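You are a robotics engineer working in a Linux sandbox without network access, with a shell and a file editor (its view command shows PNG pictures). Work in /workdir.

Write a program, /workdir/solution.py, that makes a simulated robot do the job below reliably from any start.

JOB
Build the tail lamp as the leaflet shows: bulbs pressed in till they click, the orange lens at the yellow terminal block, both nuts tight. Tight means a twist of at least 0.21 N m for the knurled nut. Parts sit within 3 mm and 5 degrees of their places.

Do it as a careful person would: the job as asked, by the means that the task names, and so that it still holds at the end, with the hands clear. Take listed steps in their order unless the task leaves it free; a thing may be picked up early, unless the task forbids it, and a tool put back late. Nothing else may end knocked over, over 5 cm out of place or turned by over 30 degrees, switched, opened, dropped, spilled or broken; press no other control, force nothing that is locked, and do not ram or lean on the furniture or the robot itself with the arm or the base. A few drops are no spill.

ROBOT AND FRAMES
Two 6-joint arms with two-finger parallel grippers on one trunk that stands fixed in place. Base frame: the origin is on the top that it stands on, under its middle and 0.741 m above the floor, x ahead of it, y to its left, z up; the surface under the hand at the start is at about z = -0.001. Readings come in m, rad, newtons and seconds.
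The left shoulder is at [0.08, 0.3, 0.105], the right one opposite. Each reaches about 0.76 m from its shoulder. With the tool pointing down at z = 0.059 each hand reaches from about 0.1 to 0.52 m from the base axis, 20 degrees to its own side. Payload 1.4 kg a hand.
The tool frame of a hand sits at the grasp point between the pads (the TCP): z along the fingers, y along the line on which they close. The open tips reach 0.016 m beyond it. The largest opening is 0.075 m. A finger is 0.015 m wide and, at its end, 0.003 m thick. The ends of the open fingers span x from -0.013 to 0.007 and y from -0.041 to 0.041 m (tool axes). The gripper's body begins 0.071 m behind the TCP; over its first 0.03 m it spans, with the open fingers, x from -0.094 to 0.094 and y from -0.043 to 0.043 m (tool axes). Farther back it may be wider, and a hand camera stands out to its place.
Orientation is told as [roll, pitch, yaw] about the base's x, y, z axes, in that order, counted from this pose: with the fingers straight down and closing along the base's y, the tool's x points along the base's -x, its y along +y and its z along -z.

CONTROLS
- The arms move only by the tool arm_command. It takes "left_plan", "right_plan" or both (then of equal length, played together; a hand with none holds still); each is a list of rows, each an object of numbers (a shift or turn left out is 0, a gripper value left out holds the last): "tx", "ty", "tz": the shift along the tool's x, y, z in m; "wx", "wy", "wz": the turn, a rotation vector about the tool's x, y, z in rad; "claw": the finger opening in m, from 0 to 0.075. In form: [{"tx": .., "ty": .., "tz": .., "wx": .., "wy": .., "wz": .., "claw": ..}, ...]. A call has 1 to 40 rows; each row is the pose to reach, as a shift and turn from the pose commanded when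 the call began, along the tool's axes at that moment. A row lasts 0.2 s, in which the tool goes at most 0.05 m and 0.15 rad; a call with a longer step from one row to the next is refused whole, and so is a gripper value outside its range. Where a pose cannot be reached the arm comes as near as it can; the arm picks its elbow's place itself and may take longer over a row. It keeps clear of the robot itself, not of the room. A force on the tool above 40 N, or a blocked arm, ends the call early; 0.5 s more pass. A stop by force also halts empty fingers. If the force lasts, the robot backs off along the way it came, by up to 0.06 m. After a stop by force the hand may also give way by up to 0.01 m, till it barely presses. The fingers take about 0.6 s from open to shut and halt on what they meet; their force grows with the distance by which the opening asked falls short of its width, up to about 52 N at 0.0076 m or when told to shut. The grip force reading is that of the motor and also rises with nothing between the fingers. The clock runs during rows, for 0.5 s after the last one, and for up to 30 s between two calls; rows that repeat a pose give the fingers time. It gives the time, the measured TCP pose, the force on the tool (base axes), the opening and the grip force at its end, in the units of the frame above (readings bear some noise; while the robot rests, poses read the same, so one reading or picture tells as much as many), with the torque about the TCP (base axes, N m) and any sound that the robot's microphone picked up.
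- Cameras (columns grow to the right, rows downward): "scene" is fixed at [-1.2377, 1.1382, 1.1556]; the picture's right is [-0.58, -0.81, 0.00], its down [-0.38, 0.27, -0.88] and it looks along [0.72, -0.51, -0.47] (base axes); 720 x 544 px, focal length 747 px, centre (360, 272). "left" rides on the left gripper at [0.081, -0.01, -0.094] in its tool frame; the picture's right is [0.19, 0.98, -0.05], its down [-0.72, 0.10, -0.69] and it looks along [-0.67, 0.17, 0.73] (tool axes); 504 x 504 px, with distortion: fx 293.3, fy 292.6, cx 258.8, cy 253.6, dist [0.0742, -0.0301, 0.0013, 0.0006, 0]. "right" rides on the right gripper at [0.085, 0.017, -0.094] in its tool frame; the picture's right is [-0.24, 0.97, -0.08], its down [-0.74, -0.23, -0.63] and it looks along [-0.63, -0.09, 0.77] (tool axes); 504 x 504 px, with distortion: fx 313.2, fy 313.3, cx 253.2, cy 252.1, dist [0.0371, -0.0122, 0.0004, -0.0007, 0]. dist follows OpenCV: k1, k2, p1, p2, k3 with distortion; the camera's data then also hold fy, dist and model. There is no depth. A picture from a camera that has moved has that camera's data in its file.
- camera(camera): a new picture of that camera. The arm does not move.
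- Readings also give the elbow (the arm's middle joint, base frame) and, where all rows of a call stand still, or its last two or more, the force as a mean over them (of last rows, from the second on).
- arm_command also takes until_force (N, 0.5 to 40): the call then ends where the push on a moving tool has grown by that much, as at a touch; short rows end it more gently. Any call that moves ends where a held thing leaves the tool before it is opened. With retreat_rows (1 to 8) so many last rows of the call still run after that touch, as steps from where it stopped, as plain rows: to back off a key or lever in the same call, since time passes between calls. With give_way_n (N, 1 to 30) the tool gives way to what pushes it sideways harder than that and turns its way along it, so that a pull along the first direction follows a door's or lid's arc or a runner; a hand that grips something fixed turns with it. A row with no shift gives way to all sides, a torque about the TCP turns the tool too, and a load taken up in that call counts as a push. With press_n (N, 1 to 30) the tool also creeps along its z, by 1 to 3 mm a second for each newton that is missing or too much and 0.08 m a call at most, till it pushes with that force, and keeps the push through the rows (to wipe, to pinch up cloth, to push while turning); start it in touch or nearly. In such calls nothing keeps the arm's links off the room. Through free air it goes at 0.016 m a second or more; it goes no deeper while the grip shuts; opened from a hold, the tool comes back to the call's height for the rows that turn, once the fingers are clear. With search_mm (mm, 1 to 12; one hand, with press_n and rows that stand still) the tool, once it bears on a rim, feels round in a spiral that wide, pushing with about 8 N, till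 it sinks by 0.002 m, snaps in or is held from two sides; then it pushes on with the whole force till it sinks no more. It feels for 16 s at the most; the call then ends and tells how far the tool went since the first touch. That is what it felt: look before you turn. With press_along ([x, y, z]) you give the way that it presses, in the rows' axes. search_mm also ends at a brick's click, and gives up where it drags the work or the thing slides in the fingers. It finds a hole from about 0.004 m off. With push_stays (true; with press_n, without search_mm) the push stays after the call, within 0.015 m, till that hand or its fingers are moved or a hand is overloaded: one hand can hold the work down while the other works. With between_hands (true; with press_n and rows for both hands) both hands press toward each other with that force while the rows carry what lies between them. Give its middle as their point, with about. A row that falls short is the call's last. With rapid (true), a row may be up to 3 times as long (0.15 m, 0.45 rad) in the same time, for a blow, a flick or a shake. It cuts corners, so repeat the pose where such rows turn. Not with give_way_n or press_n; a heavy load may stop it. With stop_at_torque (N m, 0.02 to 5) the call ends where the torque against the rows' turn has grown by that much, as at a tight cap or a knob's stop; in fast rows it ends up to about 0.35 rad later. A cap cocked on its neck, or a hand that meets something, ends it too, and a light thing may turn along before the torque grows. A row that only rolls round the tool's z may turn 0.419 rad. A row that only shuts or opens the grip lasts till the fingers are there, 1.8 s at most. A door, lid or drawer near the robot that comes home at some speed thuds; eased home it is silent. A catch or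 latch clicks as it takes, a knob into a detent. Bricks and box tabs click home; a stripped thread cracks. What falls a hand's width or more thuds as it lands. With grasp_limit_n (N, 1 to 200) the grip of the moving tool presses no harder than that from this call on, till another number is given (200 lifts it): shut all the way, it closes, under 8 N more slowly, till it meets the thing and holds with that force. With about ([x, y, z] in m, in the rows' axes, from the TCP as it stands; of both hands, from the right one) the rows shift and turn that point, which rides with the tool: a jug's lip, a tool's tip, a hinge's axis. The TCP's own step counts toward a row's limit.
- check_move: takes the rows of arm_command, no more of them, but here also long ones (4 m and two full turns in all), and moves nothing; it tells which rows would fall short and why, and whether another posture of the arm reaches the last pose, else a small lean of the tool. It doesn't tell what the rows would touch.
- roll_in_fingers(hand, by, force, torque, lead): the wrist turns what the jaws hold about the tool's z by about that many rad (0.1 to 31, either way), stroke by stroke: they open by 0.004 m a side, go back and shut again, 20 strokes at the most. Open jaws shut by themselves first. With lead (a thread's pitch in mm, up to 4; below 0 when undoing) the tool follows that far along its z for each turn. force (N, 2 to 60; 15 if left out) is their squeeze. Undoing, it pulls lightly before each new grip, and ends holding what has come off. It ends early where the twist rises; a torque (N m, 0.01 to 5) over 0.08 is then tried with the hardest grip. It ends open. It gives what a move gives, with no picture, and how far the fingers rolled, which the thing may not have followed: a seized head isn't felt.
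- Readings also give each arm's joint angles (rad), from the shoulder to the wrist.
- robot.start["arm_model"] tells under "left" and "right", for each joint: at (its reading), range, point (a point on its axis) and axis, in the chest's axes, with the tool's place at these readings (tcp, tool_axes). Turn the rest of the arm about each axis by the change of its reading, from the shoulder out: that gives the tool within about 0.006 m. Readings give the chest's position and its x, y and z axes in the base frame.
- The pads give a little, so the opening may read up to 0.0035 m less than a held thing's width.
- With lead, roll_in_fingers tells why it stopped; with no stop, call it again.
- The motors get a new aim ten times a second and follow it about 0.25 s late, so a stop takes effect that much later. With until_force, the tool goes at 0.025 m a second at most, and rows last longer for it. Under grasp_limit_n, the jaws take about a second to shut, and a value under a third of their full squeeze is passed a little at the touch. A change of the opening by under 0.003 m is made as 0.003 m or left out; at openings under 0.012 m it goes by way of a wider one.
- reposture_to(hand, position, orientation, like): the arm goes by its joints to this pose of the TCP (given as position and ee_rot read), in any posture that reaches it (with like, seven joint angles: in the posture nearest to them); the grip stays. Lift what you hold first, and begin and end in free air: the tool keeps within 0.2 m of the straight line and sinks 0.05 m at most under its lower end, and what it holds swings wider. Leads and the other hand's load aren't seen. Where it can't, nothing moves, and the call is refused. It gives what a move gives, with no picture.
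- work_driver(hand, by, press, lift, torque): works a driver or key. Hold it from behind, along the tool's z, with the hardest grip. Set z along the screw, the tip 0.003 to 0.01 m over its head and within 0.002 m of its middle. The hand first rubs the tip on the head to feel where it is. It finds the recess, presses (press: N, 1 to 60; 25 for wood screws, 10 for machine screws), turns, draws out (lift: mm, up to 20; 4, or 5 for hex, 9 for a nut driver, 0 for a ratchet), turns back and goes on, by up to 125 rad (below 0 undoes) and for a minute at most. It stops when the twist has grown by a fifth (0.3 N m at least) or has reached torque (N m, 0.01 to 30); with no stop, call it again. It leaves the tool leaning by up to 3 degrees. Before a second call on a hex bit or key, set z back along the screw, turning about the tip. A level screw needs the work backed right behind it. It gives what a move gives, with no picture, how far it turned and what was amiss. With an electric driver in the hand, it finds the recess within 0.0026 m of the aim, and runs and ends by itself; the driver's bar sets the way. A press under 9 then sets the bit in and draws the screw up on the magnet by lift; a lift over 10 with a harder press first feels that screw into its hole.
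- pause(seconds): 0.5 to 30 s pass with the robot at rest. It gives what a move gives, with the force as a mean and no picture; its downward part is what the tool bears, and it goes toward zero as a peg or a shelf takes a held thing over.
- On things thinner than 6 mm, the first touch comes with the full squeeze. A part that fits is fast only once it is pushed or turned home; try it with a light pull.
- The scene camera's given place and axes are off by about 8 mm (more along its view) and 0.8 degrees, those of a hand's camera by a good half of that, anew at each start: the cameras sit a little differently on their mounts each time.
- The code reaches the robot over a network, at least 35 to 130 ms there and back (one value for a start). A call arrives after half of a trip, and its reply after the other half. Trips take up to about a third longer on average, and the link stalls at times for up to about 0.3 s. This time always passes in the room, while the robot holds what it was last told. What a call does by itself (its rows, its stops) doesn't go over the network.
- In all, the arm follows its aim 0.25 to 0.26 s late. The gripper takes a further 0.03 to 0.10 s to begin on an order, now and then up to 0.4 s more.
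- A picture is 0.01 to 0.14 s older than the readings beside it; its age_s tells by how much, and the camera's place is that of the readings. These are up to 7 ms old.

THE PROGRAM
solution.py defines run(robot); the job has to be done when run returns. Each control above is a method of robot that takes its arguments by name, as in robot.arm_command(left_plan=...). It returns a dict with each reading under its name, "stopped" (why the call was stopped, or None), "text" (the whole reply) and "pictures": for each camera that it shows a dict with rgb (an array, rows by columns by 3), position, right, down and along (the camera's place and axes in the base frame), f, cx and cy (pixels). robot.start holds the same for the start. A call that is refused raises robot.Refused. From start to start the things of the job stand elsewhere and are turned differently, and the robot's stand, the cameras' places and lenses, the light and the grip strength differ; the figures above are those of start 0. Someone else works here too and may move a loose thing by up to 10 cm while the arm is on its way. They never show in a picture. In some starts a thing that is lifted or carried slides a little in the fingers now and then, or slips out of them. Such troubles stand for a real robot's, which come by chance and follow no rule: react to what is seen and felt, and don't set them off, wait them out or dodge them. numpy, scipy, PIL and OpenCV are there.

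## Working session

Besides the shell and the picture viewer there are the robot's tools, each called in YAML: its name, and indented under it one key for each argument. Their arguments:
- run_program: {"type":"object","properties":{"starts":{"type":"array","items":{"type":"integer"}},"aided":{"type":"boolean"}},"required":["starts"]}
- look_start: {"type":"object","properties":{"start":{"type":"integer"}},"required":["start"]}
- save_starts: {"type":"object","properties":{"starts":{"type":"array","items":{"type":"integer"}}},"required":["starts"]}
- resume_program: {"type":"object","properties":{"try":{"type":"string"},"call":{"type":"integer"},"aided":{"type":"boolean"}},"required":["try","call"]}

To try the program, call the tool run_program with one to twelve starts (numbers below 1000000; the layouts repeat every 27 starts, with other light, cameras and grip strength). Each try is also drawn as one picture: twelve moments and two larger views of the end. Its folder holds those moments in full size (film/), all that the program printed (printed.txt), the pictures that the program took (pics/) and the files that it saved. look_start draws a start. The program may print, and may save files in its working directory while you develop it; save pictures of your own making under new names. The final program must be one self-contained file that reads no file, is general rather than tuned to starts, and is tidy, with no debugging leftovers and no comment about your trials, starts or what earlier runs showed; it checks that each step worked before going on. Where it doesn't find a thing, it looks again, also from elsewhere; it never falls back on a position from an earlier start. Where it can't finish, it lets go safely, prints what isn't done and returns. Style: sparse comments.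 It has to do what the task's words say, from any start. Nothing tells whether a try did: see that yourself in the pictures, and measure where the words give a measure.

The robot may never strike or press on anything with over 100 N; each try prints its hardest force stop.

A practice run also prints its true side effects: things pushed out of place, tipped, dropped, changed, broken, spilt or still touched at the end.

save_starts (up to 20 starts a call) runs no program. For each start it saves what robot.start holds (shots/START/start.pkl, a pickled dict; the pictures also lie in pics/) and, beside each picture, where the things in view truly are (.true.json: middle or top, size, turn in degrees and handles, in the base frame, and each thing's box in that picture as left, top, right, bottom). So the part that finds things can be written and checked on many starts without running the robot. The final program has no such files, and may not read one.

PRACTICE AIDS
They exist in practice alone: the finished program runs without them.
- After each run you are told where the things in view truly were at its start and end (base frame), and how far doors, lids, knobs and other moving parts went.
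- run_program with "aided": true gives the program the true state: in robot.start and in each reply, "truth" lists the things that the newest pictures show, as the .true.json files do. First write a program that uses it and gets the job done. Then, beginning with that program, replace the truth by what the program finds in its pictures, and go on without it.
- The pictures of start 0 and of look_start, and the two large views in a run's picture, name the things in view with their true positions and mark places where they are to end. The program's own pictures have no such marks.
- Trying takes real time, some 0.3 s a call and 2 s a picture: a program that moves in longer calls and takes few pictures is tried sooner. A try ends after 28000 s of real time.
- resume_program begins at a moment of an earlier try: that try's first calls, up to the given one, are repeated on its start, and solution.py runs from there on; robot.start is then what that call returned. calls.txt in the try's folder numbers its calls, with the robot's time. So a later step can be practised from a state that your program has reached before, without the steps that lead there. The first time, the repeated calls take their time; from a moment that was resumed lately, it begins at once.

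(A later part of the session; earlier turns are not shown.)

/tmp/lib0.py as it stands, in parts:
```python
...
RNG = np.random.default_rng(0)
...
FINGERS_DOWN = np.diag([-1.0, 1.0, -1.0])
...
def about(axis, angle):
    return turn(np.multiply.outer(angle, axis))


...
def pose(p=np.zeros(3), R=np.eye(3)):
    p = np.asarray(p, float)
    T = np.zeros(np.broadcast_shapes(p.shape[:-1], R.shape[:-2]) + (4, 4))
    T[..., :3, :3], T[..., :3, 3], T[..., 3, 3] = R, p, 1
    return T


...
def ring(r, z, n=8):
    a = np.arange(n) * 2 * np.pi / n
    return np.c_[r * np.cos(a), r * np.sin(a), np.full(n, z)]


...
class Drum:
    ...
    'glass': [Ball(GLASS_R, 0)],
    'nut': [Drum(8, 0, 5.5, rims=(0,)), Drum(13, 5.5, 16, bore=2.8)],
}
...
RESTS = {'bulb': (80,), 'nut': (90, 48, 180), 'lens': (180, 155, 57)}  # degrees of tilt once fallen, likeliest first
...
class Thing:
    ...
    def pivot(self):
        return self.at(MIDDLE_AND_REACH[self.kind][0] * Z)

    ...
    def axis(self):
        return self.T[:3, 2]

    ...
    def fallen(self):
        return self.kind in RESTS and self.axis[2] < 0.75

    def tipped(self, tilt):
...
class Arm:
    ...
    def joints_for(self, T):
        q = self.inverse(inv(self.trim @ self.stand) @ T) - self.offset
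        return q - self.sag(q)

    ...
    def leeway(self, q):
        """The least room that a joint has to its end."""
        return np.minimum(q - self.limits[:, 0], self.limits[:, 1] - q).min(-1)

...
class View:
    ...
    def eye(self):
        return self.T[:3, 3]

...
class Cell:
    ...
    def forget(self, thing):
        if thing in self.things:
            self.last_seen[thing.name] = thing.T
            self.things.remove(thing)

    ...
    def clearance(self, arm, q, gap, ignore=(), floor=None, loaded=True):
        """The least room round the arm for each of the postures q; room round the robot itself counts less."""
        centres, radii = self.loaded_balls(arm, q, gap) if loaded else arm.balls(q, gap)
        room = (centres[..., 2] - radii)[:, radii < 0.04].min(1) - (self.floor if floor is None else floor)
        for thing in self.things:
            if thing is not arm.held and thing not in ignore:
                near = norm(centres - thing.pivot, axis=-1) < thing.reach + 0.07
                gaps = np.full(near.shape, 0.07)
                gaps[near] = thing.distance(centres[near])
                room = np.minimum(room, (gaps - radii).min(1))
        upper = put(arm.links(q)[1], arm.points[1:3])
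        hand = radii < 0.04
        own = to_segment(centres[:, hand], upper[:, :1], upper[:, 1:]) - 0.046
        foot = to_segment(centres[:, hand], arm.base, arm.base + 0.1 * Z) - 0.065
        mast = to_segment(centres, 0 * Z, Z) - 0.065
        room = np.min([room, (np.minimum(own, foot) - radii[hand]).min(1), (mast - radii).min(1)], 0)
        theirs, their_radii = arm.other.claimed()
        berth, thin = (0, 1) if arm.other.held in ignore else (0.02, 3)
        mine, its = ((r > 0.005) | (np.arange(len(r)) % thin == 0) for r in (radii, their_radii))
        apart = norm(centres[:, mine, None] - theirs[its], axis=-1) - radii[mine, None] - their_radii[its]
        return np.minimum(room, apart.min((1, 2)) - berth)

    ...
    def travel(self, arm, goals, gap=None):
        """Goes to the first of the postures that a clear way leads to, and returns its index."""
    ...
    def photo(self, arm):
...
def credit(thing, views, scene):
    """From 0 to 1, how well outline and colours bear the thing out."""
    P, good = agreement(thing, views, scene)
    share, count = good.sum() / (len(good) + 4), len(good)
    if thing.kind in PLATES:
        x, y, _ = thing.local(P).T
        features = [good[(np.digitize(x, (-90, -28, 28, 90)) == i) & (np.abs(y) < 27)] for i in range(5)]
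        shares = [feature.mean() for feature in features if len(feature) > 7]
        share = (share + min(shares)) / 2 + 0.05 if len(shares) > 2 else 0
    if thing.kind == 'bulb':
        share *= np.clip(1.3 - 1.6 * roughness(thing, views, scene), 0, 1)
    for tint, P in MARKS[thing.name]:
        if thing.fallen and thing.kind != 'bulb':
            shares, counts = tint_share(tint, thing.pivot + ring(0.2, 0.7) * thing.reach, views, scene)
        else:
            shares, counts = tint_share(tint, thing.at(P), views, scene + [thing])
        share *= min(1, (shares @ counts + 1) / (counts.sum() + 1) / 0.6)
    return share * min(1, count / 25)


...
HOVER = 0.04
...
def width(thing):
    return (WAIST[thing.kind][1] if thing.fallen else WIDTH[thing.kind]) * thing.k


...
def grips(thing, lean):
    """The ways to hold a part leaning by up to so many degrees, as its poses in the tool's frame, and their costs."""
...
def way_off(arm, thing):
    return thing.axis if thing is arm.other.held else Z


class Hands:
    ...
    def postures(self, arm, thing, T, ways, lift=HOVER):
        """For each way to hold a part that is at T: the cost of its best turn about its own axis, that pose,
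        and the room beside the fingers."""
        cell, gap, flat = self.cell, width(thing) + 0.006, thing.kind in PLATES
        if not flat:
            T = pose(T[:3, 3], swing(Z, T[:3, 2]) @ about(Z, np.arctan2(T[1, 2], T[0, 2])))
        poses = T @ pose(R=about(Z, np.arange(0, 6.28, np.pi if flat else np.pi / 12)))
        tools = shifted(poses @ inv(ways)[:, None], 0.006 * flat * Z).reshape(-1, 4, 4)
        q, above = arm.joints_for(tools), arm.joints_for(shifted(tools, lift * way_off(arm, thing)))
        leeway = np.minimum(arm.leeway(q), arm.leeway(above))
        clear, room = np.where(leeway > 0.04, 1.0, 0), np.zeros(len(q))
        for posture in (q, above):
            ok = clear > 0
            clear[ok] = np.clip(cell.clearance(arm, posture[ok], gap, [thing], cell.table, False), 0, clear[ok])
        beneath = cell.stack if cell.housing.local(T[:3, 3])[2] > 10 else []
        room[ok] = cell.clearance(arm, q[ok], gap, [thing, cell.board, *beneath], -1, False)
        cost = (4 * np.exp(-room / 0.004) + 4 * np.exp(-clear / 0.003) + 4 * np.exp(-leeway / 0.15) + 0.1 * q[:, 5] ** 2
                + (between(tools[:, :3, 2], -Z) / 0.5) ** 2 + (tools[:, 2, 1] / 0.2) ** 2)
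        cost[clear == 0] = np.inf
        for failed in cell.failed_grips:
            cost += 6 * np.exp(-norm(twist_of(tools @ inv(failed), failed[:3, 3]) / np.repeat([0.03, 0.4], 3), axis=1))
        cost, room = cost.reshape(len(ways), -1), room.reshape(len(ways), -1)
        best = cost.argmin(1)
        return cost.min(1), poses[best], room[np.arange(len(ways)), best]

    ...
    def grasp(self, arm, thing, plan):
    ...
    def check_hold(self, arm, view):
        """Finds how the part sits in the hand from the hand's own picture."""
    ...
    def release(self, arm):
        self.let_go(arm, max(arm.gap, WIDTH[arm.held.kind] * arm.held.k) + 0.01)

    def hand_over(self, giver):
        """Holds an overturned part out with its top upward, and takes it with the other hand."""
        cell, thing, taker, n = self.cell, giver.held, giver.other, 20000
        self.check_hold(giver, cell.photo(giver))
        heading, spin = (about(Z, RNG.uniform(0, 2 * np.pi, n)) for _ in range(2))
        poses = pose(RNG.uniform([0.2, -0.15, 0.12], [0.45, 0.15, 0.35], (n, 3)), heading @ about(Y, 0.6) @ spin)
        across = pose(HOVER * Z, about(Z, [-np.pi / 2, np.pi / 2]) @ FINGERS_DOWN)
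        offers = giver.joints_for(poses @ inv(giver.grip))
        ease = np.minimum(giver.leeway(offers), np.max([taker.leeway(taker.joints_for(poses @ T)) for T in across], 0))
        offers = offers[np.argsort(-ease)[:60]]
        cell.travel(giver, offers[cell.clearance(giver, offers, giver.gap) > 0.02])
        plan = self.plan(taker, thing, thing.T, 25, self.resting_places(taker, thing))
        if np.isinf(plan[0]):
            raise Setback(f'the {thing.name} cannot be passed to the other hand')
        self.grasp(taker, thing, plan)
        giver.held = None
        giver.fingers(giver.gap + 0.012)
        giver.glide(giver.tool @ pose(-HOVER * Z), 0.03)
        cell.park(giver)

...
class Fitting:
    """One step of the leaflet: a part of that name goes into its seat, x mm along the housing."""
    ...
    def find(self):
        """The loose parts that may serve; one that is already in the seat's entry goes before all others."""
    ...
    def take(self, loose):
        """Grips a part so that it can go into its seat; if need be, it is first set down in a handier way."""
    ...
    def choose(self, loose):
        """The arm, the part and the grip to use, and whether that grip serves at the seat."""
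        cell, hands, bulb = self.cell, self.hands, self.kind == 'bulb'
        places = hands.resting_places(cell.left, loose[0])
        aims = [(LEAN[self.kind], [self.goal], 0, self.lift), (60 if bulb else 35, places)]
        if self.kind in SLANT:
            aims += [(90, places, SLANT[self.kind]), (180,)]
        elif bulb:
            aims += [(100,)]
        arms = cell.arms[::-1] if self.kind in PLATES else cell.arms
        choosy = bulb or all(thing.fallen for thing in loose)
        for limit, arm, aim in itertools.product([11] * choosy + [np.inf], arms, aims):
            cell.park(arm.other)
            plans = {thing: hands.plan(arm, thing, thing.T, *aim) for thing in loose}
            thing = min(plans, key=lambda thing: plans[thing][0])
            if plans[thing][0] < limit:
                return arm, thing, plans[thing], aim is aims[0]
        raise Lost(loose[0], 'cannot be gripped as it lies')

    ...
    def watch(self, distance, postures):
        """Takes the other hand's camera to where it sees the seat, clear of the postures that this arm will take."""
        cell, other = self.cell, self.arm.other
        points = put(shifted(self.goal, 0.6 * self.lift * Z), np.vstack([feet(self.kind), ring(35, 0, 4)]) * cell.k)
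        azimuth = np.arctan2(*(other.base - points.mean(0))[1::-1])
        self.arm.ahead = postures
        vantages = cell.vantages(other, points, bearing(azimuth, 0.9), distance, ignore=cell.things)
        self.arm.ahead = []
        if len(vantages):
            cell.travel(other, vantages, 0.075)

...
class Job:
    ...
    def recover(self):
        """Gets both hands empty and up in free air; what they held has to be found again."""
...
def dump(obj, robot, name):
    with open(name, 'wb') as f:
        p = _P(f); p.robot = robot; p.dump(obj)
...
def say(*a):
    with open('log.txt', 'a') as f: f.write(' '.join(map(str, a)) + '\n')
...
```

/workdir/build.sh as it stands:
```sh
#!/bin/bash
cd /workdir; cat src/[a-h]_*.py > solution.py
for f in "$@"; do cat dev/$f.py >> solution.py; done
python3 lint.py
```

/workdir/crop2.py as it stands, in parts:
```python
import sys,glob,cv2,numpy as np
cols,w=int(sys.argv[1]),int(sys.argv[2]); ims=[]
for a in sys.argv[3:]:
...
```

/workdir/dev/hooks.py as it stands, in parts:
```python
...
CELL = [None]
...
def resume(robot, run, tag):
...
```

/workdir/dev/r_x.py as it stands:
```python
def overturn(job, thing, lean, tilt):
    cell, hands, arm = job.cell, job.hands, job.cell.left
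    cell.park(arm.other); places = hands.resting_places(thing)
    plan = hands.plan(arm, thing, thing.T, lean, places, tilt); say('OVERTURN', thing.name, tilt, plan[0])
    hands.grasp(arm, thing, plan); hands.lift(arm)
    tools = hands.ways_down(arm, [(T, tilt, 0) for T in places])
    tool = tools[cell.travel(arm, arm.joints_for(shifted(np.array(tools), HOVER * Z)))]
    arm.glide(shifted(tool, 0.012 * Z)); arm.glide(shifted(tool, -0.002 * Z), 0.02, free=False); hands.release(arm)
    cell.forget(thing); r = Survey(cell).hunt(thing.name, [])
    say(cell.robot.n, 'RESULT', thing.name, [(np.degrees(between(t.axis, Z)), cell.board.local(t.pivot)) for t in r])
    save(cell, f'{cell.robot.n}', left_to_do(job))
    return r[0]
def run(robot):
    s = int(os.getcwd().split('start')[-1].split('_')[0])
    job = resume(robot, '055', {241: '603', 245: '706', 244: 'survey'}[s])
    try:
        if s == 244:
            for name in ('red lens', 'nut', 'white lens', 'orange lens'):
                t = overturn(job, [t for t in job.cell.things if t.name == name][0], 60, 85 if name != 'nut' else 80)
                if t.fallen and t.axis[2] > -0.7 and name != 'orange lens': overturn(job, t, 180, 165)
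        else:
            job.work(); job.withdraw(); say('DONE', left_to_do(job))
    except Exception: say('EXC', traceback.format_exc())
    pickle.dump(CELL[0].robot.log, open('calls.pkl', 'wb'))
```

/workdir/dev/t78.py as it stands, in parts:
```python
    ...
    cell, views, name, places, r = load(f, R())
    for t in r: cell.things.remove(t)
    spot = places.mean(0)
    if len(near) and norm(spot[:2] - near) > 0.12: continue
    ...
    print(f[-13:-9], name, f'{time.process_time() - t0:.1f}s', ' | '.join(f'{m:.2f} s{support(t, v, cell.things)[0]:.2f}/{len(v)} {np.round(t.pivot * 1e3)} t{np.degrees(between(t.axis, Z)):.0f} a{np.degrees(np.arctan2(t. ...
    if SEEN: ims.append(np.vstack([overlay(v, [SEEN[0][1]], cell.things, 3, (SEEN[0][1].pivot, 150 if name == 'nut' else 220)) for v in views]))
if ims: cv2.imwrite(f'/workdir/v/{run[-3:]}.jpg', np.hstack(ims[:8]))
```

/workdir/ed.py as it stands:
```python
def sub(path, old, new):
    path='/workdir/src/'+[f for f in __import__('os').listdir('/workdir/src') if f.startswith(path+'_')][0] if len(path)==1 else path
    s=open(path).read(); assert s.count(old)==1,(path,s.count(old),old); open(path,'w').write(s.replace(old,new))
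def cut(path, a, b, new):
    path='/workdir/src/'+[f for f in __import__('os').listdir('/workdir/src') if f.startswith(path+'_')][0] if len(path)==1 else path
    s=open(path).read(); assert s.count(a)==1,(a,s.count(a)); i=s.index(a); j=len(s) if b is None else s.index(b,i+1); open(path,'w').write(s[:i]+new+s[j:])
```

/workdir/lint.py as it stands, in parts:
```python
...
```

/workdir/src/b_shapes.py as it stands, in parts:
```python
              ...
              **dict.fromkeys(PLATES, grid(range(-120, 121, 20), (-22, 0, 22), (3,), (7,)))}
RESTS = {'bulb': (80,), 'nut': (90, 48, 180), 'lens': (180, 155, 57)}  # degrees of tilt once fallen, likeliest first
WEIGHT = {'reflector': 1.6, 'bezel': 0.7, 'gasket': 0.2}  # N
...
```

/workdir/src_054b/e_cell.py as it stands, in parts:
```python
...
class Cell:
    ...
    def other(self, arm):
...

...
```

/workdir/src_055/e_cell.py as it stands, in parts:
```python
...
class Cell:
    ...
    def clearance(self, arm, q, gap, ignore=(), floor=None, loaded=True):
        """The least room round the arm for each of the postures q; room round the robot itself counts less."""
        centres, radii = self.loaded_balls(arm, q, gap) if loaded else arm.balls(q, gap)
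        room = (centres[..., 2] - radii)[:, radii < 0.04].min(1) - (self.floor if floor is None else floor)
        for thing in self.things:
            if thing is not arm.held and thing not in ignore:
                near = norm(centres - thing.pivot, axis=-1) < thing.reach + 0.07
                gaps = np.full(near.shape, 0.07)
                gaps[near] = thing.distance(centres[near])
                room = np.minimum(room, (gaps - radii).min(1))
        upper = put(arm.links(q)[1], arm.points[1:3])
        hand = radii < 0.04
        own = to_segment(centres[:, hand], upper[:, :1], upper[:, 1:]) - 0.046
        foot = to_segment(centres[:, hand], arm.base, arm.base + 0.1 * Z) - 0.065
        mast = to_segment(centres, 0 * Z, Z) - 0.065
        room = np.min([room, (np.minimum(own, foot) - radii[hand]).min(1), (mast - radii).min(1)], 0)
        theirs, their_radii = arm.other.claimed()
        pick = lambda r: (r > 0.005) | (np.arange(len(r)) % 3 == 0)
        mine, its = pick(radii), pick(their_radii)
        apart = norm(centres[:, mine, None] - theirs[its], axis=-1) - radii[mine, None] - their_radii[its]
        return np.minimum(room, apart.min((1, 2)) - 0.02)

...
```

```bash
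cd /workdir; export OMP_NUM_THREADS=1; python3 - <<'E'
from ed import *
sub('b','''        return self.kind in RESTS and self.axis[2] < 0.75
''','''        return self.kind in RESTS and self.axis[2] < 0.75 and self.pivot[2] < 0.15
''')
cut('g','''        """Holds an overturned part out''','''        offers = offers[np.argsort''','''        """Holds an overturned part out sideways, and takes it by its top with the other hand."""
        cell, thing, taker, n = self.cell, giver.held, giver.other, 10000
        self.check_hold(giver, cell.photo(giver))
        turns = about(Z, RNG.uniform(0, 2 * np.pi, n)) @ about(Y, RNG.uniform(1, 1.6, n))
        poses = pose(RNG.uniform([0.22, -0.1, 0.2], [0.4, 0.1, 0.3], (n, 3)), turns)
        offers = giver.joints_for(poses @ pose(R=about(Z, RNG.choice([-np.pi / 2, np.pi / 2], n))) @ inv(giver.grip))
        ease = np.minimum(giver.leeway(offers), taker.leeway(taker.joints_for(poses @ pose(HOVER * Z, FINGERS_DOWN))))
''')
E
cd dev; python3 t81.py 055_start245 706 nut 180 7 > /tmp/a.txt 2>&1 & python3 t81.py 055_start241 survey 'red lens' 180 5; wait; cat /tmp/a.txt
```

```text
[-10. 136.] az -128: l c4.5 lean -165 HO at [ 0.35 -0.05  0.28] lee 0.28 c15.6 lean -24 gap 57 -> 0 z11; l c0.6 lean 5 READY 1s
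[-48. 102.] az -33: l c4.1 lean -160 HO at [0.38 0.03 0.29] lee 0.26 c13.9 lean -24 gap 57 -> 0 z11; l c0.6 lean 5 READY 1s
[-21. 145.] az 166: l c4.1 lean -160 HO at [ 0.3  -0.06  0.3 ] lee 0.28 c13.1 lean -24 gap 57 -> 0 z11; l c0.6 lean 5 READY 1s
[187.  14.] az -138: l c4.0 lean -160 HO at [0.33 0.02 0.28] lee 0.27 c13.2 lean -24 gap 57 -> 0 z11; l c0.6 lean 5 READY 1s
[38. 87.] az 41: l c4.1 lean -160 HO at [ 0.35 -0.02  0.3 ] lee 0.26 c13.4 lean -24 gap 57 -> 0 z11; l c0.6 lean 5 READY 1s
[-10. 136.] az -128: the nut cannot be gripped as it lies 0s
[-48. 102.] az -33: l c5.9 lean -170 HO at [0.33 0.07 0.26] lee 0.24 c10.1 lean 20 gap 37 -> 0 z7; l c3.2 lean -0 READY 1s
[94. 21.] az -61: l c5.9 lean -170 HO at [ 0.27 -0.02  0.29] lee 0.23 c14.6 lean 24 gap 33 -> 0 z7; l c3.2 lean -0 READY 1s
[192. 139.] az 81: l c8.2 lean -165 HO at [ 0.34 -0.02  0.27] lee 0.30 c11.5 lean -20 gap 36 -> 0 z7; l c3.2 lean -0 READY 1s
[-161.  142.] az 6: l c5.9 lean -165 HO at [ 0.28 -0.02  0.3 ] lee 0.25 c12.3 lean -5 gap 39 -> 0 z7; l c3.2 lean -0 READY 1s
[-180.   45.] az 100: l c5.9 lean -170 HO at [0.37 0.06 0.27] lee 0.22 c16.9 lean -24 gap 32 -> 0 z7; l c3.2 lean -0 READY 1s
[ 34. 127.] az -166: l c6.0 lean -170 HO at [0.28 0.02 0.29] lee 0.22 c10.6 lean -0 gap 39 -> 0 z7; l c3.2 lean -0 READY 1s
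```

```bash
cd /workdir; export OMP_NUM_THREADS=1; python3 - <<'E'
from ed import *
cut('dev/r_x.py','def run(robot):',None,'''def right_it(job, t):
    f = Fitting(job.cell, t.name, 112 if t.kind == 'nut' else 0)
    for i in range(3):
        try:
            f.take([t] if t in job.cell.things else [f.find()[-1]]); job.hands.release(f.arm); say('RIGHTED', t.name); return
        except Setback as e:
            say('PRINT', e); job.cell.forget(getattr(e, 'thing', None)); job.recover()
def run(robot):
    job = resume(robot, '055', 'survey')
    try:
        for name in ('red lens', 'nut', 'white lens', 'orange lens'):
            t = overturn(job, [t for t in job.cell.things if t.name == name][0], 60, 85 if name != 'nut' else 80)
            if name == 'nut' and t.fallen and t.axis[2] > -0.7: t = overturn(job, t, 180, 135)
            right_it(job, t)
    except Exception: say('EXC', traceback.format_exc()[-600:])
    pickle.dump(CELL[0].robot.log, open('calls.pkl', 'wb'))
''')
E
./build.sh dbg hooks r_x
```

```text
(no output)
```

resume_program:
  try: "055_start244"
  call: 115

```text
start 244: the program ran to its end; ended at 157 s after 0 calls; force stops 0; side effects: none; picture: runs/058_start244/film.png
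truly, at the start (base frame, m): lamp housing middle [0.233, 0.138, 0.031], turned -88.0 degrees; reflector plate middle [0.252, -0.292, 0.014], turned -88.0 degrees; cork gasket middle [0.325, -0.292, 0.015], turned 91.0 degrees; lamp bezel middle [0.403, -0.288, 0.013], turned 92.0 degrees; orange lens middle [0.349, 0.03, 0.016], turned -134.0 degrees; red lens middle [0.361, 0.23, 0.016], turned -75.0 degrees; white lens middle [0.324, 0.12, 0.016], turned -130.0 degrees; push-in bulb middle [0.247, 0.33, 0.021], turned -164.0 degrees; push-in bulb middle [0.305, 0.332, 0.021], turned -61.0 degrees; push-in bulb middle [0.407, 0.308, 0.012], turned 116.0 degrees; knurled nut middle [0.323, 0.371, 0.01], turned 153.0 degrees; knurled nut middle [0.383, 0.404, 0.01], turned -7.0 degrees; plate board middle [0.323, -0.29, 0.003], turned -88.0 degrees; lamp board middle [0.309, 0.215, 0.002], turned -88.0 degrees; tail lamp leaflet middle [0.602, -0.009, 0.126], turned -89.0 degrees
truly, at the end (base frame, m): lamp housing middle [0.233, 0.138, 0.031], turned -88.0 degrees; reflector plate middle [0.252, -0.292, 0.014], turned -88.0 degrees; cork gasket middle [0.325, -0.292, 0.015], turned 91.0 degrees; lamp bezel middle [0.403, -0.288, 0.013], turned 92.0 degrees; orange lens middle [0.349, 0.03, 0.016], turned -134.0 degrees; red lens middle [0.361, 0.23, 0.016], turned -75.0 degrees; push-in bulb middle [0.247, 0.33, 0.021], turned -164.0 degrees; push-in bulb middle [0.305, 0.332, 0.021], turned -61.0 degrees; knurled nut middle [0.323, 0.371, 0.01], turned 153.0 degrees; knurled nut middle [0.383, 0.404, 0.01], turned -7.0 degrees; plate board middle [0.323, -0.29, 0.003], turned -88.0 degrees; lamp board middle [0.309, 0.215, 0.002], turned -88.0 degrees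; tail lamp leaflet middle [0.602, -0.009, 0.126], turned -89.0 degrees
```

```bash
cd /workdir; export OMP_NUM_THREADS=1; tail -2 runs/058_start244/log.txt; sed -i 's/hands.resting_places(thing)/hands.resting_places(arm, thing)/' dev/r_x.py; ./build.sh dbg hooks r_x; grep -n "resting_places" src/*.py | cut -c1-140
```

```text
TypeError: Hands.resting_places() missing 1 required positional argument: 'thing'

src/g_hands.py:211:        plan = self.plan(taker, thing, thing.T, 25, self.resting_places(taker, thing))
src/g_hands.py:220:    def resting_places(self, arm, thing):
src/g_hands.py:248:        places = self.resting_places(arm, thing)
src/h_job.py:100:        places = hands.resting_places(cell.left, loose[0])
```

resume_program:
  try: "055_start244"
  call: 115

```text
start 244: the program ran to its end; ended at 310 s after 128 calls; force stops 0; side effects: none; picture: runs/059_start244/film.png
truly, at the start (base frame, m): lamp housing middle [0.233, 0.138, 0.031], turned -88.0 degrees; reflector plate middle [0.252, -0.292, 0.014], turned -88.0 degrees; cork gasket middle [0.325, -0.292, 0.015], turned 91.0 degrees; lamp bezel middle [0.403, -0.288, 0.013], turned 92.0 degrees; orange lens middle [0.349, 0.03, 0.016], turned -134.0 degrees; red lens middle [0.361, 0.23, 0.016], turned -75.0 degrees; white lens middle [0.324, 0.12, 0.016], turned -130.0 degrees; push-in bulb middle [0.247, 0.33, 0.021], turned -164.0 degrees; push-in bulb middle [0.305, 0.332, 0.021], turned -61.0 degrees; push-in bulb middle [0.407, 0.308, 0.012], turned 116.0 degrees; knurled nut middle [0.323, 0.371, 0.01], turned 153.0 degrees; knurled nut middle [0.383, 0.404, 0.01], turned -7.0 degrees; plate board middle [0.323, -0.29, 0.003], turned -88.0 degrees; lamp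 board middle [0.309, 0.215, 0.002], turned -88.0 degrees; tail lamp leaflet middle [0.602, -0.009, 0.126], turned -89.0 degrees
truly, at the end (base frame, m): lamp housing middle [0.233, 0.138, 0.031], turned -88.0 degrees; reflector plate middle [0.252, -0.292, 0.014], turned -88.0 degrees; cork gasket middle [0.325, -0.292, 0.015], turned 91.0 degrees; lamp bezel middle [0.403, -0.288, 0.013], turned 92.0 degrees; orange lens middle [0.349, 0.03, 0.016], turned -134.0 degrees; red lens middle [0.235, 0.411, 0.024], turned -88.0 degrees; white lens middle [0.324, 0.12, 0.016], turned -130.0 degrees; push-in bulb middle [0.247, 0.33, 0.021], turned -164.0 degrees; push-in bulb middle [0.305, 0.332, 0.021], turned -61.0 degrees; push-in bulb middle [0.405, 0.307, 0.012], turned 171.0 degrees; knurled nut middle [0.323, 0.371, 0.01], turned 153.0 degrees; knurled nut middle [0.384, 0.404, 0.01], turned -7.0 degrees; plate board middle [0.323, -0.29, 0.003], turned -88.0 degrees; lamp board middle [0.309, 0.215, 0.002], turned -88.0 degrees; tail lamp leaflet middle [0.602, -0.009, 0.126], turned -89.0 degrees
```

```bash
cd /workdir; grep "OVERTURN\|RESULT\|SEARCH\|PRINT" runs/059_start244/log.txt | cut -c1-120 | head -6; python3 crop2.py 1 900 '059_start244/o0143_hunt*'
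```

```text
OVERTURN red lens 85 5.6084066281658815
144 SEARCH red lens [] [0.42 0.32 0.18] cpu 3
152 SEARCH red lens [] [0.31 0.31 0.31] cpu 4
160 SEARCH red lens [] [0.34 0.25 0.11] cpu 5
168 SEARCH red lens [] [0.41 0.38] cpu 6
176 SEARCH red lens [] [] cpu 6Traceback (most recent call last):
  File "/workdir/crop2.py", line 7, in <module>
    h=max(i.shape[0] for i in ims); ims=[np.vstack([i,np.zeros((h-i.shape[0],w,3),np.uint8)]) for i in ims]
ValueError: max() iterable argument is empty
```

View /workdir/v/a.jpg

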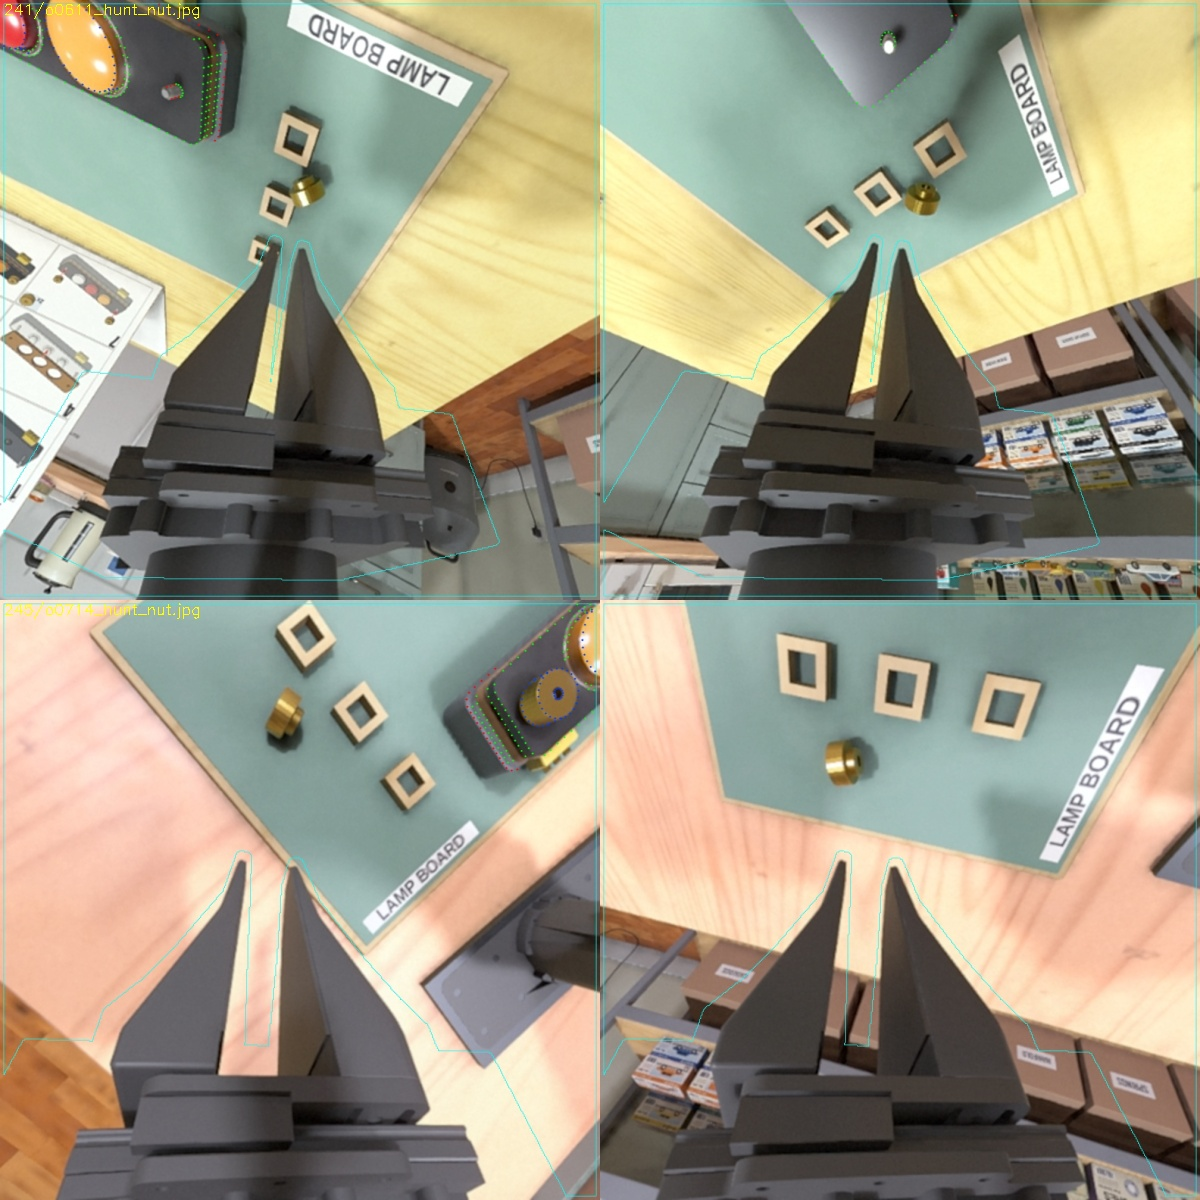

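```bash
cd /workdir; export OMP_NUM_THREADS=1; rm v/a.jpg; python3 - <<'E'
from ed import *
sub('b',"""'lens': (180, 155, 57)}  # degrees of tilt once fallen, likeliest first""","""'lens': (107, 57, 180)}  # degrees of tilt once fallen, the side first""")
E
cd dev; python3 t78.py 059_start244 '[]' 5;  python3 t78.py 057_start244 '[]' 1; cd ..; ./build.sh dbg hooks r_x
```

```text
0144 red lens 2.1s 0.57 s0.66/2 [240. 409.  25.] t105 a138 | 0.57 s0.64/2 [240. 409.  25.] t105 a137
0152 red lens 2.2s 0.59 s0.67/2 [240. 409.  25.] t105 a137 | 0.59 s0.69/2 [240. 409.  25.] t105 a137
0160 red lens 0.2s 0.33 s0.43/1 [252. 404.  10.] t23 a-51 | 0.15 s0.21/1 [223. 412.  16.] t1 a-100
0168 red lens 1.5s 0.53 s0.61/2 [239. 410.  25.] t103 a134 | 0.50 s0.58/2 [240. 409.  25.] t103 a135
0176 red lens 0.0s 
0143 red lens 3.5s 0.60 s0.69/2 [218. 428.  17.] t179 a100 | 0.60 s0.82/2 [218. 428.  17.] t179 a103
```

resume_program:
  try: "055_start244"
  call: 115

```text
start 244: the program ran to its end; ended at 1118 s after 695 calls; force stops 0; side effects: the hand isn't clear of tl lens orange; picture: runs/060_start244/film.png
truly, at the start (base frame, m): lamp housing middle [0.233, 0.138, 0.031], turned -88.0 degrees; reflector plate middle [0.252, -0.292, 0.014], turned -88.0 degrees; cork gasket middle [0.325, -0.292, 0.015], turned 91.0 degrees; lamp bezel middle [0.403, -0.288, 0.013], turned 92.0 degrees; orange lens middle [0.349, 0.03, 0.016], turned -134.0 degrees; red lens middle [0.361, 0.23, 0.016], turned -75.0 degrees; white lens middle [0.324, 0.12, 0.016], turned -130.0 degrees; push-in bulb middle [0.247, 0.33, 0.021], turned -164.0 degrees; push-in bulb middle [0.305, 0.332, 0.021], turned -61.0 degrees; push-in bulb middle [0.407, 0.308, 0.012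], turned 116.0 degrees; knurled nut middle [0.323, 0.371, 0.01], turned 153.0 degrees; knurled nut middle [0.383, 0.404, 0.01], turned -7.0 degrees; plate board middle [0.323, -0.29, 0.003], turned -88.0 degrees; lamp board middle [0.309, 0.215, 0.002], turned -88.0 degrees; tail lamp leaflet middle [0.602, -0.009, 0.126], turned -89.0 degrees
truly, at the end (base frame, m): lamp housing middle [0.233, 0.138, 0.031], turned -88.0 degrees; reflector plate middle [0.252, -0.292, 0.014], turned -88.0 degrees; cork gasket middle [0.325, -0.292, 0.015], turned 91.0 degrees; lamp bezel middle [0.403, -0.288, 0.013], turned 92.0 degrees; orange lens middle [0.325, 0.174, 0.016], turned -59.0 degrees; red lens middle [0.389, 0.201, 0.016], turned -79.0 degrees; white lens middle [0.308, 0.402, 0.04], turned 48.0 degrees; push-in bulb middle [0.247, 0.33, 0.021], turned -164.0 degrees; push-in bulb middle [0.305, 0.332, 0.021], turned -61.0 degrees; push-in bulb middle [0.405, 0.307, 0.012], turned 171.0 degrees; knurled nut middle [0.303, 0.404, 0.01], turned -171.0 degrees; knurled nut middle [0.384, 0.404, 0.01], turned -7.0 degrees; lamp board middle [0.309, 0.215, 0.002], turned -88.0 degrees; plate board middle [0.323, -0.29, 0.003], turned -88.0 degrees; tail lamp leaflet middle [0.602, -0.009, 0.126], turned -89.0 degrees; roof sign middle [0.193, 0.109, -0.358], turned -89.0 degrees
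```

```bash
cd /workdir; grep "OVERTURN\|RESULT\|SEARCH\|PRINT\|GRASP\|RIGHTED\|EXC\|track\|stopped" runs/060_start244/log.txt | sed 's/np.float64//; s/array//g; s/ cpu.*//; s/\(track.*credit [0-9.]*\).*/\1/; s/  */ /g; s/\([0-9]\{2\}\)\.[0-9]*/\1/g' | grep -v "SEARCH .* \[\] \[\(0\.[0-2]\|\]\)" | cut -c1-110
```

```text
OVERTURN red lens 85 5.6084066281658815
115 GRASP left red lens [364 227 15] [-0. 0.01 1. ] cost 5.6 tilt -37 gap 58
 track grasp red lens 0.86 credit 0.86
144 SEARCH red lens [([220, 423, 17])] [0.64 0.62 0.62]
144 RESULT red lens [((179), ([-199, -80, 14]))]
144 GRASP left red lens [220 423 17] [-0.01 0.01 -1. ] cost 4.1 tilt 20 gap 68
 track grasp red lens 0.65 credit 0.65
159 GRASP right red lens [286 -97 273] [ 0.01 -0.96 0.29] cost 13 tilt 24 gap 60
 track grasp red lens 0.00 credit 0.00
PRINT the red lens is no longer where it was seen
241 SEARCH red lens [] [0.55 0.53 0.01]
263 SEARCH red lens [([391, 193, 17])] [0.68 0.67 0.67]
263 GRASP left red lens [391 193 17] [ 0.01 0. -1. ] cost 4.0 tilt 20 gap 68
 track grasp red lens 0.55 credit 0.55
278 GRASP right red lens [260 -32 293] [ 0.24 -0.92 0.3 ] cost 12 tilt -24 gap 60
 track grasp red lens 0.75 credit 0.75
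PRINT a pose is out of reach
304 SEARCH red lens [([390, 194, 18])] [0.68 0.68 0.67]
304 GRASP left red lens [390 194 18] [-0.01 -0. -1. ] cost 4.0 tilt 20 gap 68
 track grasp red lens 0.55 credit 0.55
318 GRASP right red lens [258 -81 280] [ 0.06 -0.96 0.26] cost 13 tilt -24 gap 60
 track grasp red lens 0.75 credit 0.72
PRINT a pose is out of reach
OVERTURN nut 80 5.565423153096454
334 GRASP left nut [326 369 12] [ 0.01 -0.01 1. ] cost 5.6 tilt -37 gap 42
 track grasp nut 0.79 credit 0.79
365 SEARCH nut [([300, 400, 16])] [0.64 0.6 0.4 ]
365 RESULT nut [((89), ([-176, -6.87, 13]))]
OVERTURN nut 135 4.259232925364744
365 GRASP left nut [300 400 16] [-0.7 0.71 0.01] cost 4.3 tilt 57 gap 42
 track grasp nut 0.74 credit 0.74
390 SEARCH nut [([410, 139, 9.14])] [0.6 0.32 0.25]
390 RESULT nut [((177), ([71, 91, 7.23]))]
390 GRASP left nut [410 139 9.14] [-0.03 0.03 -1. ] cost 4.9 tilt 15 gap 44
 track grasp nut 0.75 credit 0.75
406 GRASP right nut [308 -10 270] [ 0.23 -0.93 0.28] cost 9.3 tilt -20 gap 40
 track grasp nut 0.44 credit 0.21
PRINT the nut is no longer where it was seen
439 SEARCH nut [] [0.34 0.2 0.13]
458 SEARCH nut [] [0.38 0.38 0.24]
469 SEARCH nut [] [0.3 0.18 0.17]
491 SEARCH nut [] [0.51 0.17 0.15]
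502 SEARCH nut [] [0.48 0.46 0.4 ]
513 SEARCH nut [] [0.46 0.41 0.39]
524 SEARCH nut [] [0.49 0.45 0.38]
535 SEARCH nut [([305, 403, 8.36])] [0.63 0.43 0.39]
535 GRASP left nut [305 403 8.36] [-0.05 -0. -1. ] cost 5.1 tilt 10 gap 44
 track grasp nut 0.74 credit 0.74
548 GRASP right nut [272 7.77 283] [ 0.31 -0.92 0.25] cost 9.8 tilt -20 gap 38
 track grasp nut 0.45 credit 0.13
PRINT the nut is no longer where it was seen
572 SEARCH nut [] [0.44 0.41 0.19]
580 SEARCH nut [] [0.38 0.34 0.2 ]
596 SEARCH nut [] [0.38 0.29 0.19]
607 SEARCH nut [] [0.46 0.41 0.08]
629 SEARCH nut [([ 562, -216 , 7.42])] [0.61 0.22 0.21]
PRINT the nut cannot be gripped as it lies
OVERTURN white lens 85 5.229134013506275
631 GRASP left white lens [326 117 16 ] [-0.01 0. 1. ] cost 5.2 tilt -37 gap 60
 track grasp white lens 0.85 credit 0.85
657 SEARCH white lens [([312, 398, 40])] [0.72 0.3 0.25]
657 RESULT white lens [((85), ([-174, 4.98, 36]))]
657 GRASP left white lens [312 398 40] [-0.73 0.68 0.07] cost 7.2 tilt 29 gap 68
 track grasp white lens 0.90 credit 0.90
RIGHTED white lens
OVERTURN orange lens 85 5.168514462887151
668 GRASP left orange lens [350 27 16] [-0.01 0. 1. ] cost 5.2 tilt -41 gap 60
 track grasp orange lens 0.83 credit 0.77
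696 SEARCH orange lens [([358, 143, 18])] [0.71 0.71 0.69]
696 RESULT orange lens [((179), ([66 , 42 , 15]))]
696 GRASP left orange lens [358 143 18] [ 0.01 0.01 -1. ] cost 4.0 tilt 20 gap 68
 track grasp orange lens 0.69 credit 0.69
 track check_hold orange lens 0.63 credit 0.63
714 GRASP right orange lens [279 -0.45 289] [ 0.32 -0.89 0.32] cost 12 tilt -24 gap 60
 track grasp orange lens 0.78 credit 0.78
PRINT a pose is out of reach
739 SEARCH orange lens [([330, 171, 18])] [0.67 0.66 0.66]
739 GRASP left orange lens [330 171 18] [ 0.01 -0. -1. ] cost 4.0 tilt 20 gap 68
 track grasp orange lens 0.60 credit 0.60
755 GRASP right orange lens [253 -65 287] [ 0.13 -0.94 0.31] cost 12 tilt -24 gap 60
 track grasp orange lens 0.77 credit 0.77
PRINT a pose is out of reach
779 SEARCH orange lens [([329, 171, 18])] [0.6 0.6 0.6]
779 GRASP left orange lens [329 171 18] [ 0. -0.01 -1. ] cost 4.0 tilt 20 gap 68
 track grasp orange lens 0.63 credit 0.63
 track check_hold orange lens 0.54 credit 0.30
 track check_hold orange lens 0.62 credit 0.23
794 GRASP right orange lens [279 -49 256] [ 0.21 -0.94 0.27] cost 9.2 tilt -24 gap 60
 track grasp orange lens 0.83 credit 0.83
PRINT a pose is out of reach
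```

```bash
cd /workdir; export OMP_NUM_THREADS=1; grep -A1 "GRASP right" runs/060_start244/log.txt | grep track | cut -c1-100; python3 - <<'E'
from ed import *
sub('f','''ring(0.2, 0.7) * thing.reach''','''ring(0.35, 0.6) * thing.reach''')
sub('b','''Drum(8, 0, 5.5, rims=(0,))''','''Drum(8, 0, 5.5, rims=(0,), bore=2.8)''')
sub('e','''        berth, thin = (0, 1) if arm.other.held in ignore else (0.02, 3)
        mine, its = ((r > 0.005) | (np.arange(len(r)) % thin == 0) for r in (radii, their_radii))
''','''        mine, its = ((r > 0.005) | (np.arange(len(r)) % 3 == 0) for r in (radii, their_radii))
''')
sub('e','''apart.min((1, 2)) - berth)''','''apart.min((1, 2)) - 0.02)''')
sub('g','''lift * way_off(arm, thing)''','''lift * Z''')
cut('g','''        offers = giver.joints_for(poses @''','''        giver.held = None''','''        grip = grips(Thing(thing.kind, np.eye(4), thing.k), 15)[0][-1]
        across = pose(R=about(Z, RNG.choice([-np.pi / 2, np.pi / 2], n)))
        tools = {giver: poses @ across @ inv(giver.grip), taker: poses @ inv(grip)}
        ease = np.min([arm.leeway(arm.joints_for(tools[arm] @ pose(-by * Z))) for arm in tools for by in (0, HOVER)], 0)
        best = np.argsort(-ease)[:60]
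        offers = giver.joints_for(tools[giver][best])
        clear = cell.clearance(giver, offers, giver.gap) > 0.02
        chosen = best[clear][cell.travel(giver, offers[clear])]
        self.grasp(taker, thing, (0, thing.T, grip @ across[chosen], width(thing) + 0.018))
''')
sub('h','''plans[thing], aim is aims[0]''','''plans[thing], aim is aims[0] and (bulb or not thing.fallen)''')
sub('dev/t78.py','''150 if name == 'nut' else 220''','150')
sub('dev/t78.py','''    for t in r: cell.things.remove(t)
''','''    if len(sys.argv) > 4 and name != sys.argv[4]: continue
    for t in r: cell.things.remove(t)
''')
E
cd dev; python3 t78.py 060_start244 '[.3,.4]' 99 nut; python3 t81.py 055_start241 survey 'red lens' 180 3; cd ..; python3 crop2.py 4 330 $(cd runs; for n in 159 278 406 548; do ls 060_start244/o*_grasp_* | awk -F/o -v n=$n '$2+0>n {print; exit}'; done)
```

```text
  track grasp red lens 0.00 credit 0.00 [ 0.  0.  0. -0. -0. -0.]
  track grasp red lens 0.75 credit 0.75 [ -8.82   5.08  -0.99 -19.28 -16.08 -12.48]
  track grasp red lens 0.75 credit 0.72 [-6.34  4.97 -0.19 45.05 -7.6  33.28]
  track grasp nut 0.44 credit 0.21 [  2.37  -1.67  -0.05 -12.67  11.84  13.94]
  track grasp nut 0.45 credit 0.13 [ -5.08   2.14  -0.49  -3.82 -12.06  49.87]
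  track grasp orange lens 0.78 credit 0.78 [-3.79  2.68 -1.27 27.05 -2.13 44.14]
  track grasp orange lens 0.77 credit 0.77 [ -4.19   3.91  -2.1   -8.66  12.12 -10.5 ]
  track grasp orange lens 0.83 credit 0.83 [ -4.72   4.63  -0.95  -3.48   9.08 -42.94]
0365 nut 0.8s 0.65 s0.74/2 [300. 401.  16.] t90 a135 | 0.64 s0.75/2 [300. 401.  16.] t90 a135
0513 nut 1.3s 0.50 s0.66/1 [305. 403.   7.] t11 a-47 | 0.41 s0.47/2 [237. 331.   5.] t177 a-129
0535 nut 0.8s 0.66 s0.75/2 [305. 403.   8.] t178 a-180 | 0.44 s0.50/2 [284. 441.   5.] t88 a91
[-10. 136.] az -128: l c4.5 lean -165 HO at [ 0.32 -0.07  0.21] lee 0.39 c0.0 lean 15 gap 59 -> 0 z11; l c0.6 lean 5 READY 1s
[-48. 102.] az -33: l c4.1 lean -160 HO at [ 0.27 -0.05  0.23] lee 0.17 c0.0 lean 15 gap 59 -> 0 z11; l c0.6 lean 5 READY 1s
[-21. 145.] az 166: l c4.1 lean -160 HO at [ 0.3  -0.1   0.23] lee 0.32 c0.0 lean 15 gap 59 -> 0 z11; l c0.6 lean 5 READY 1s
```

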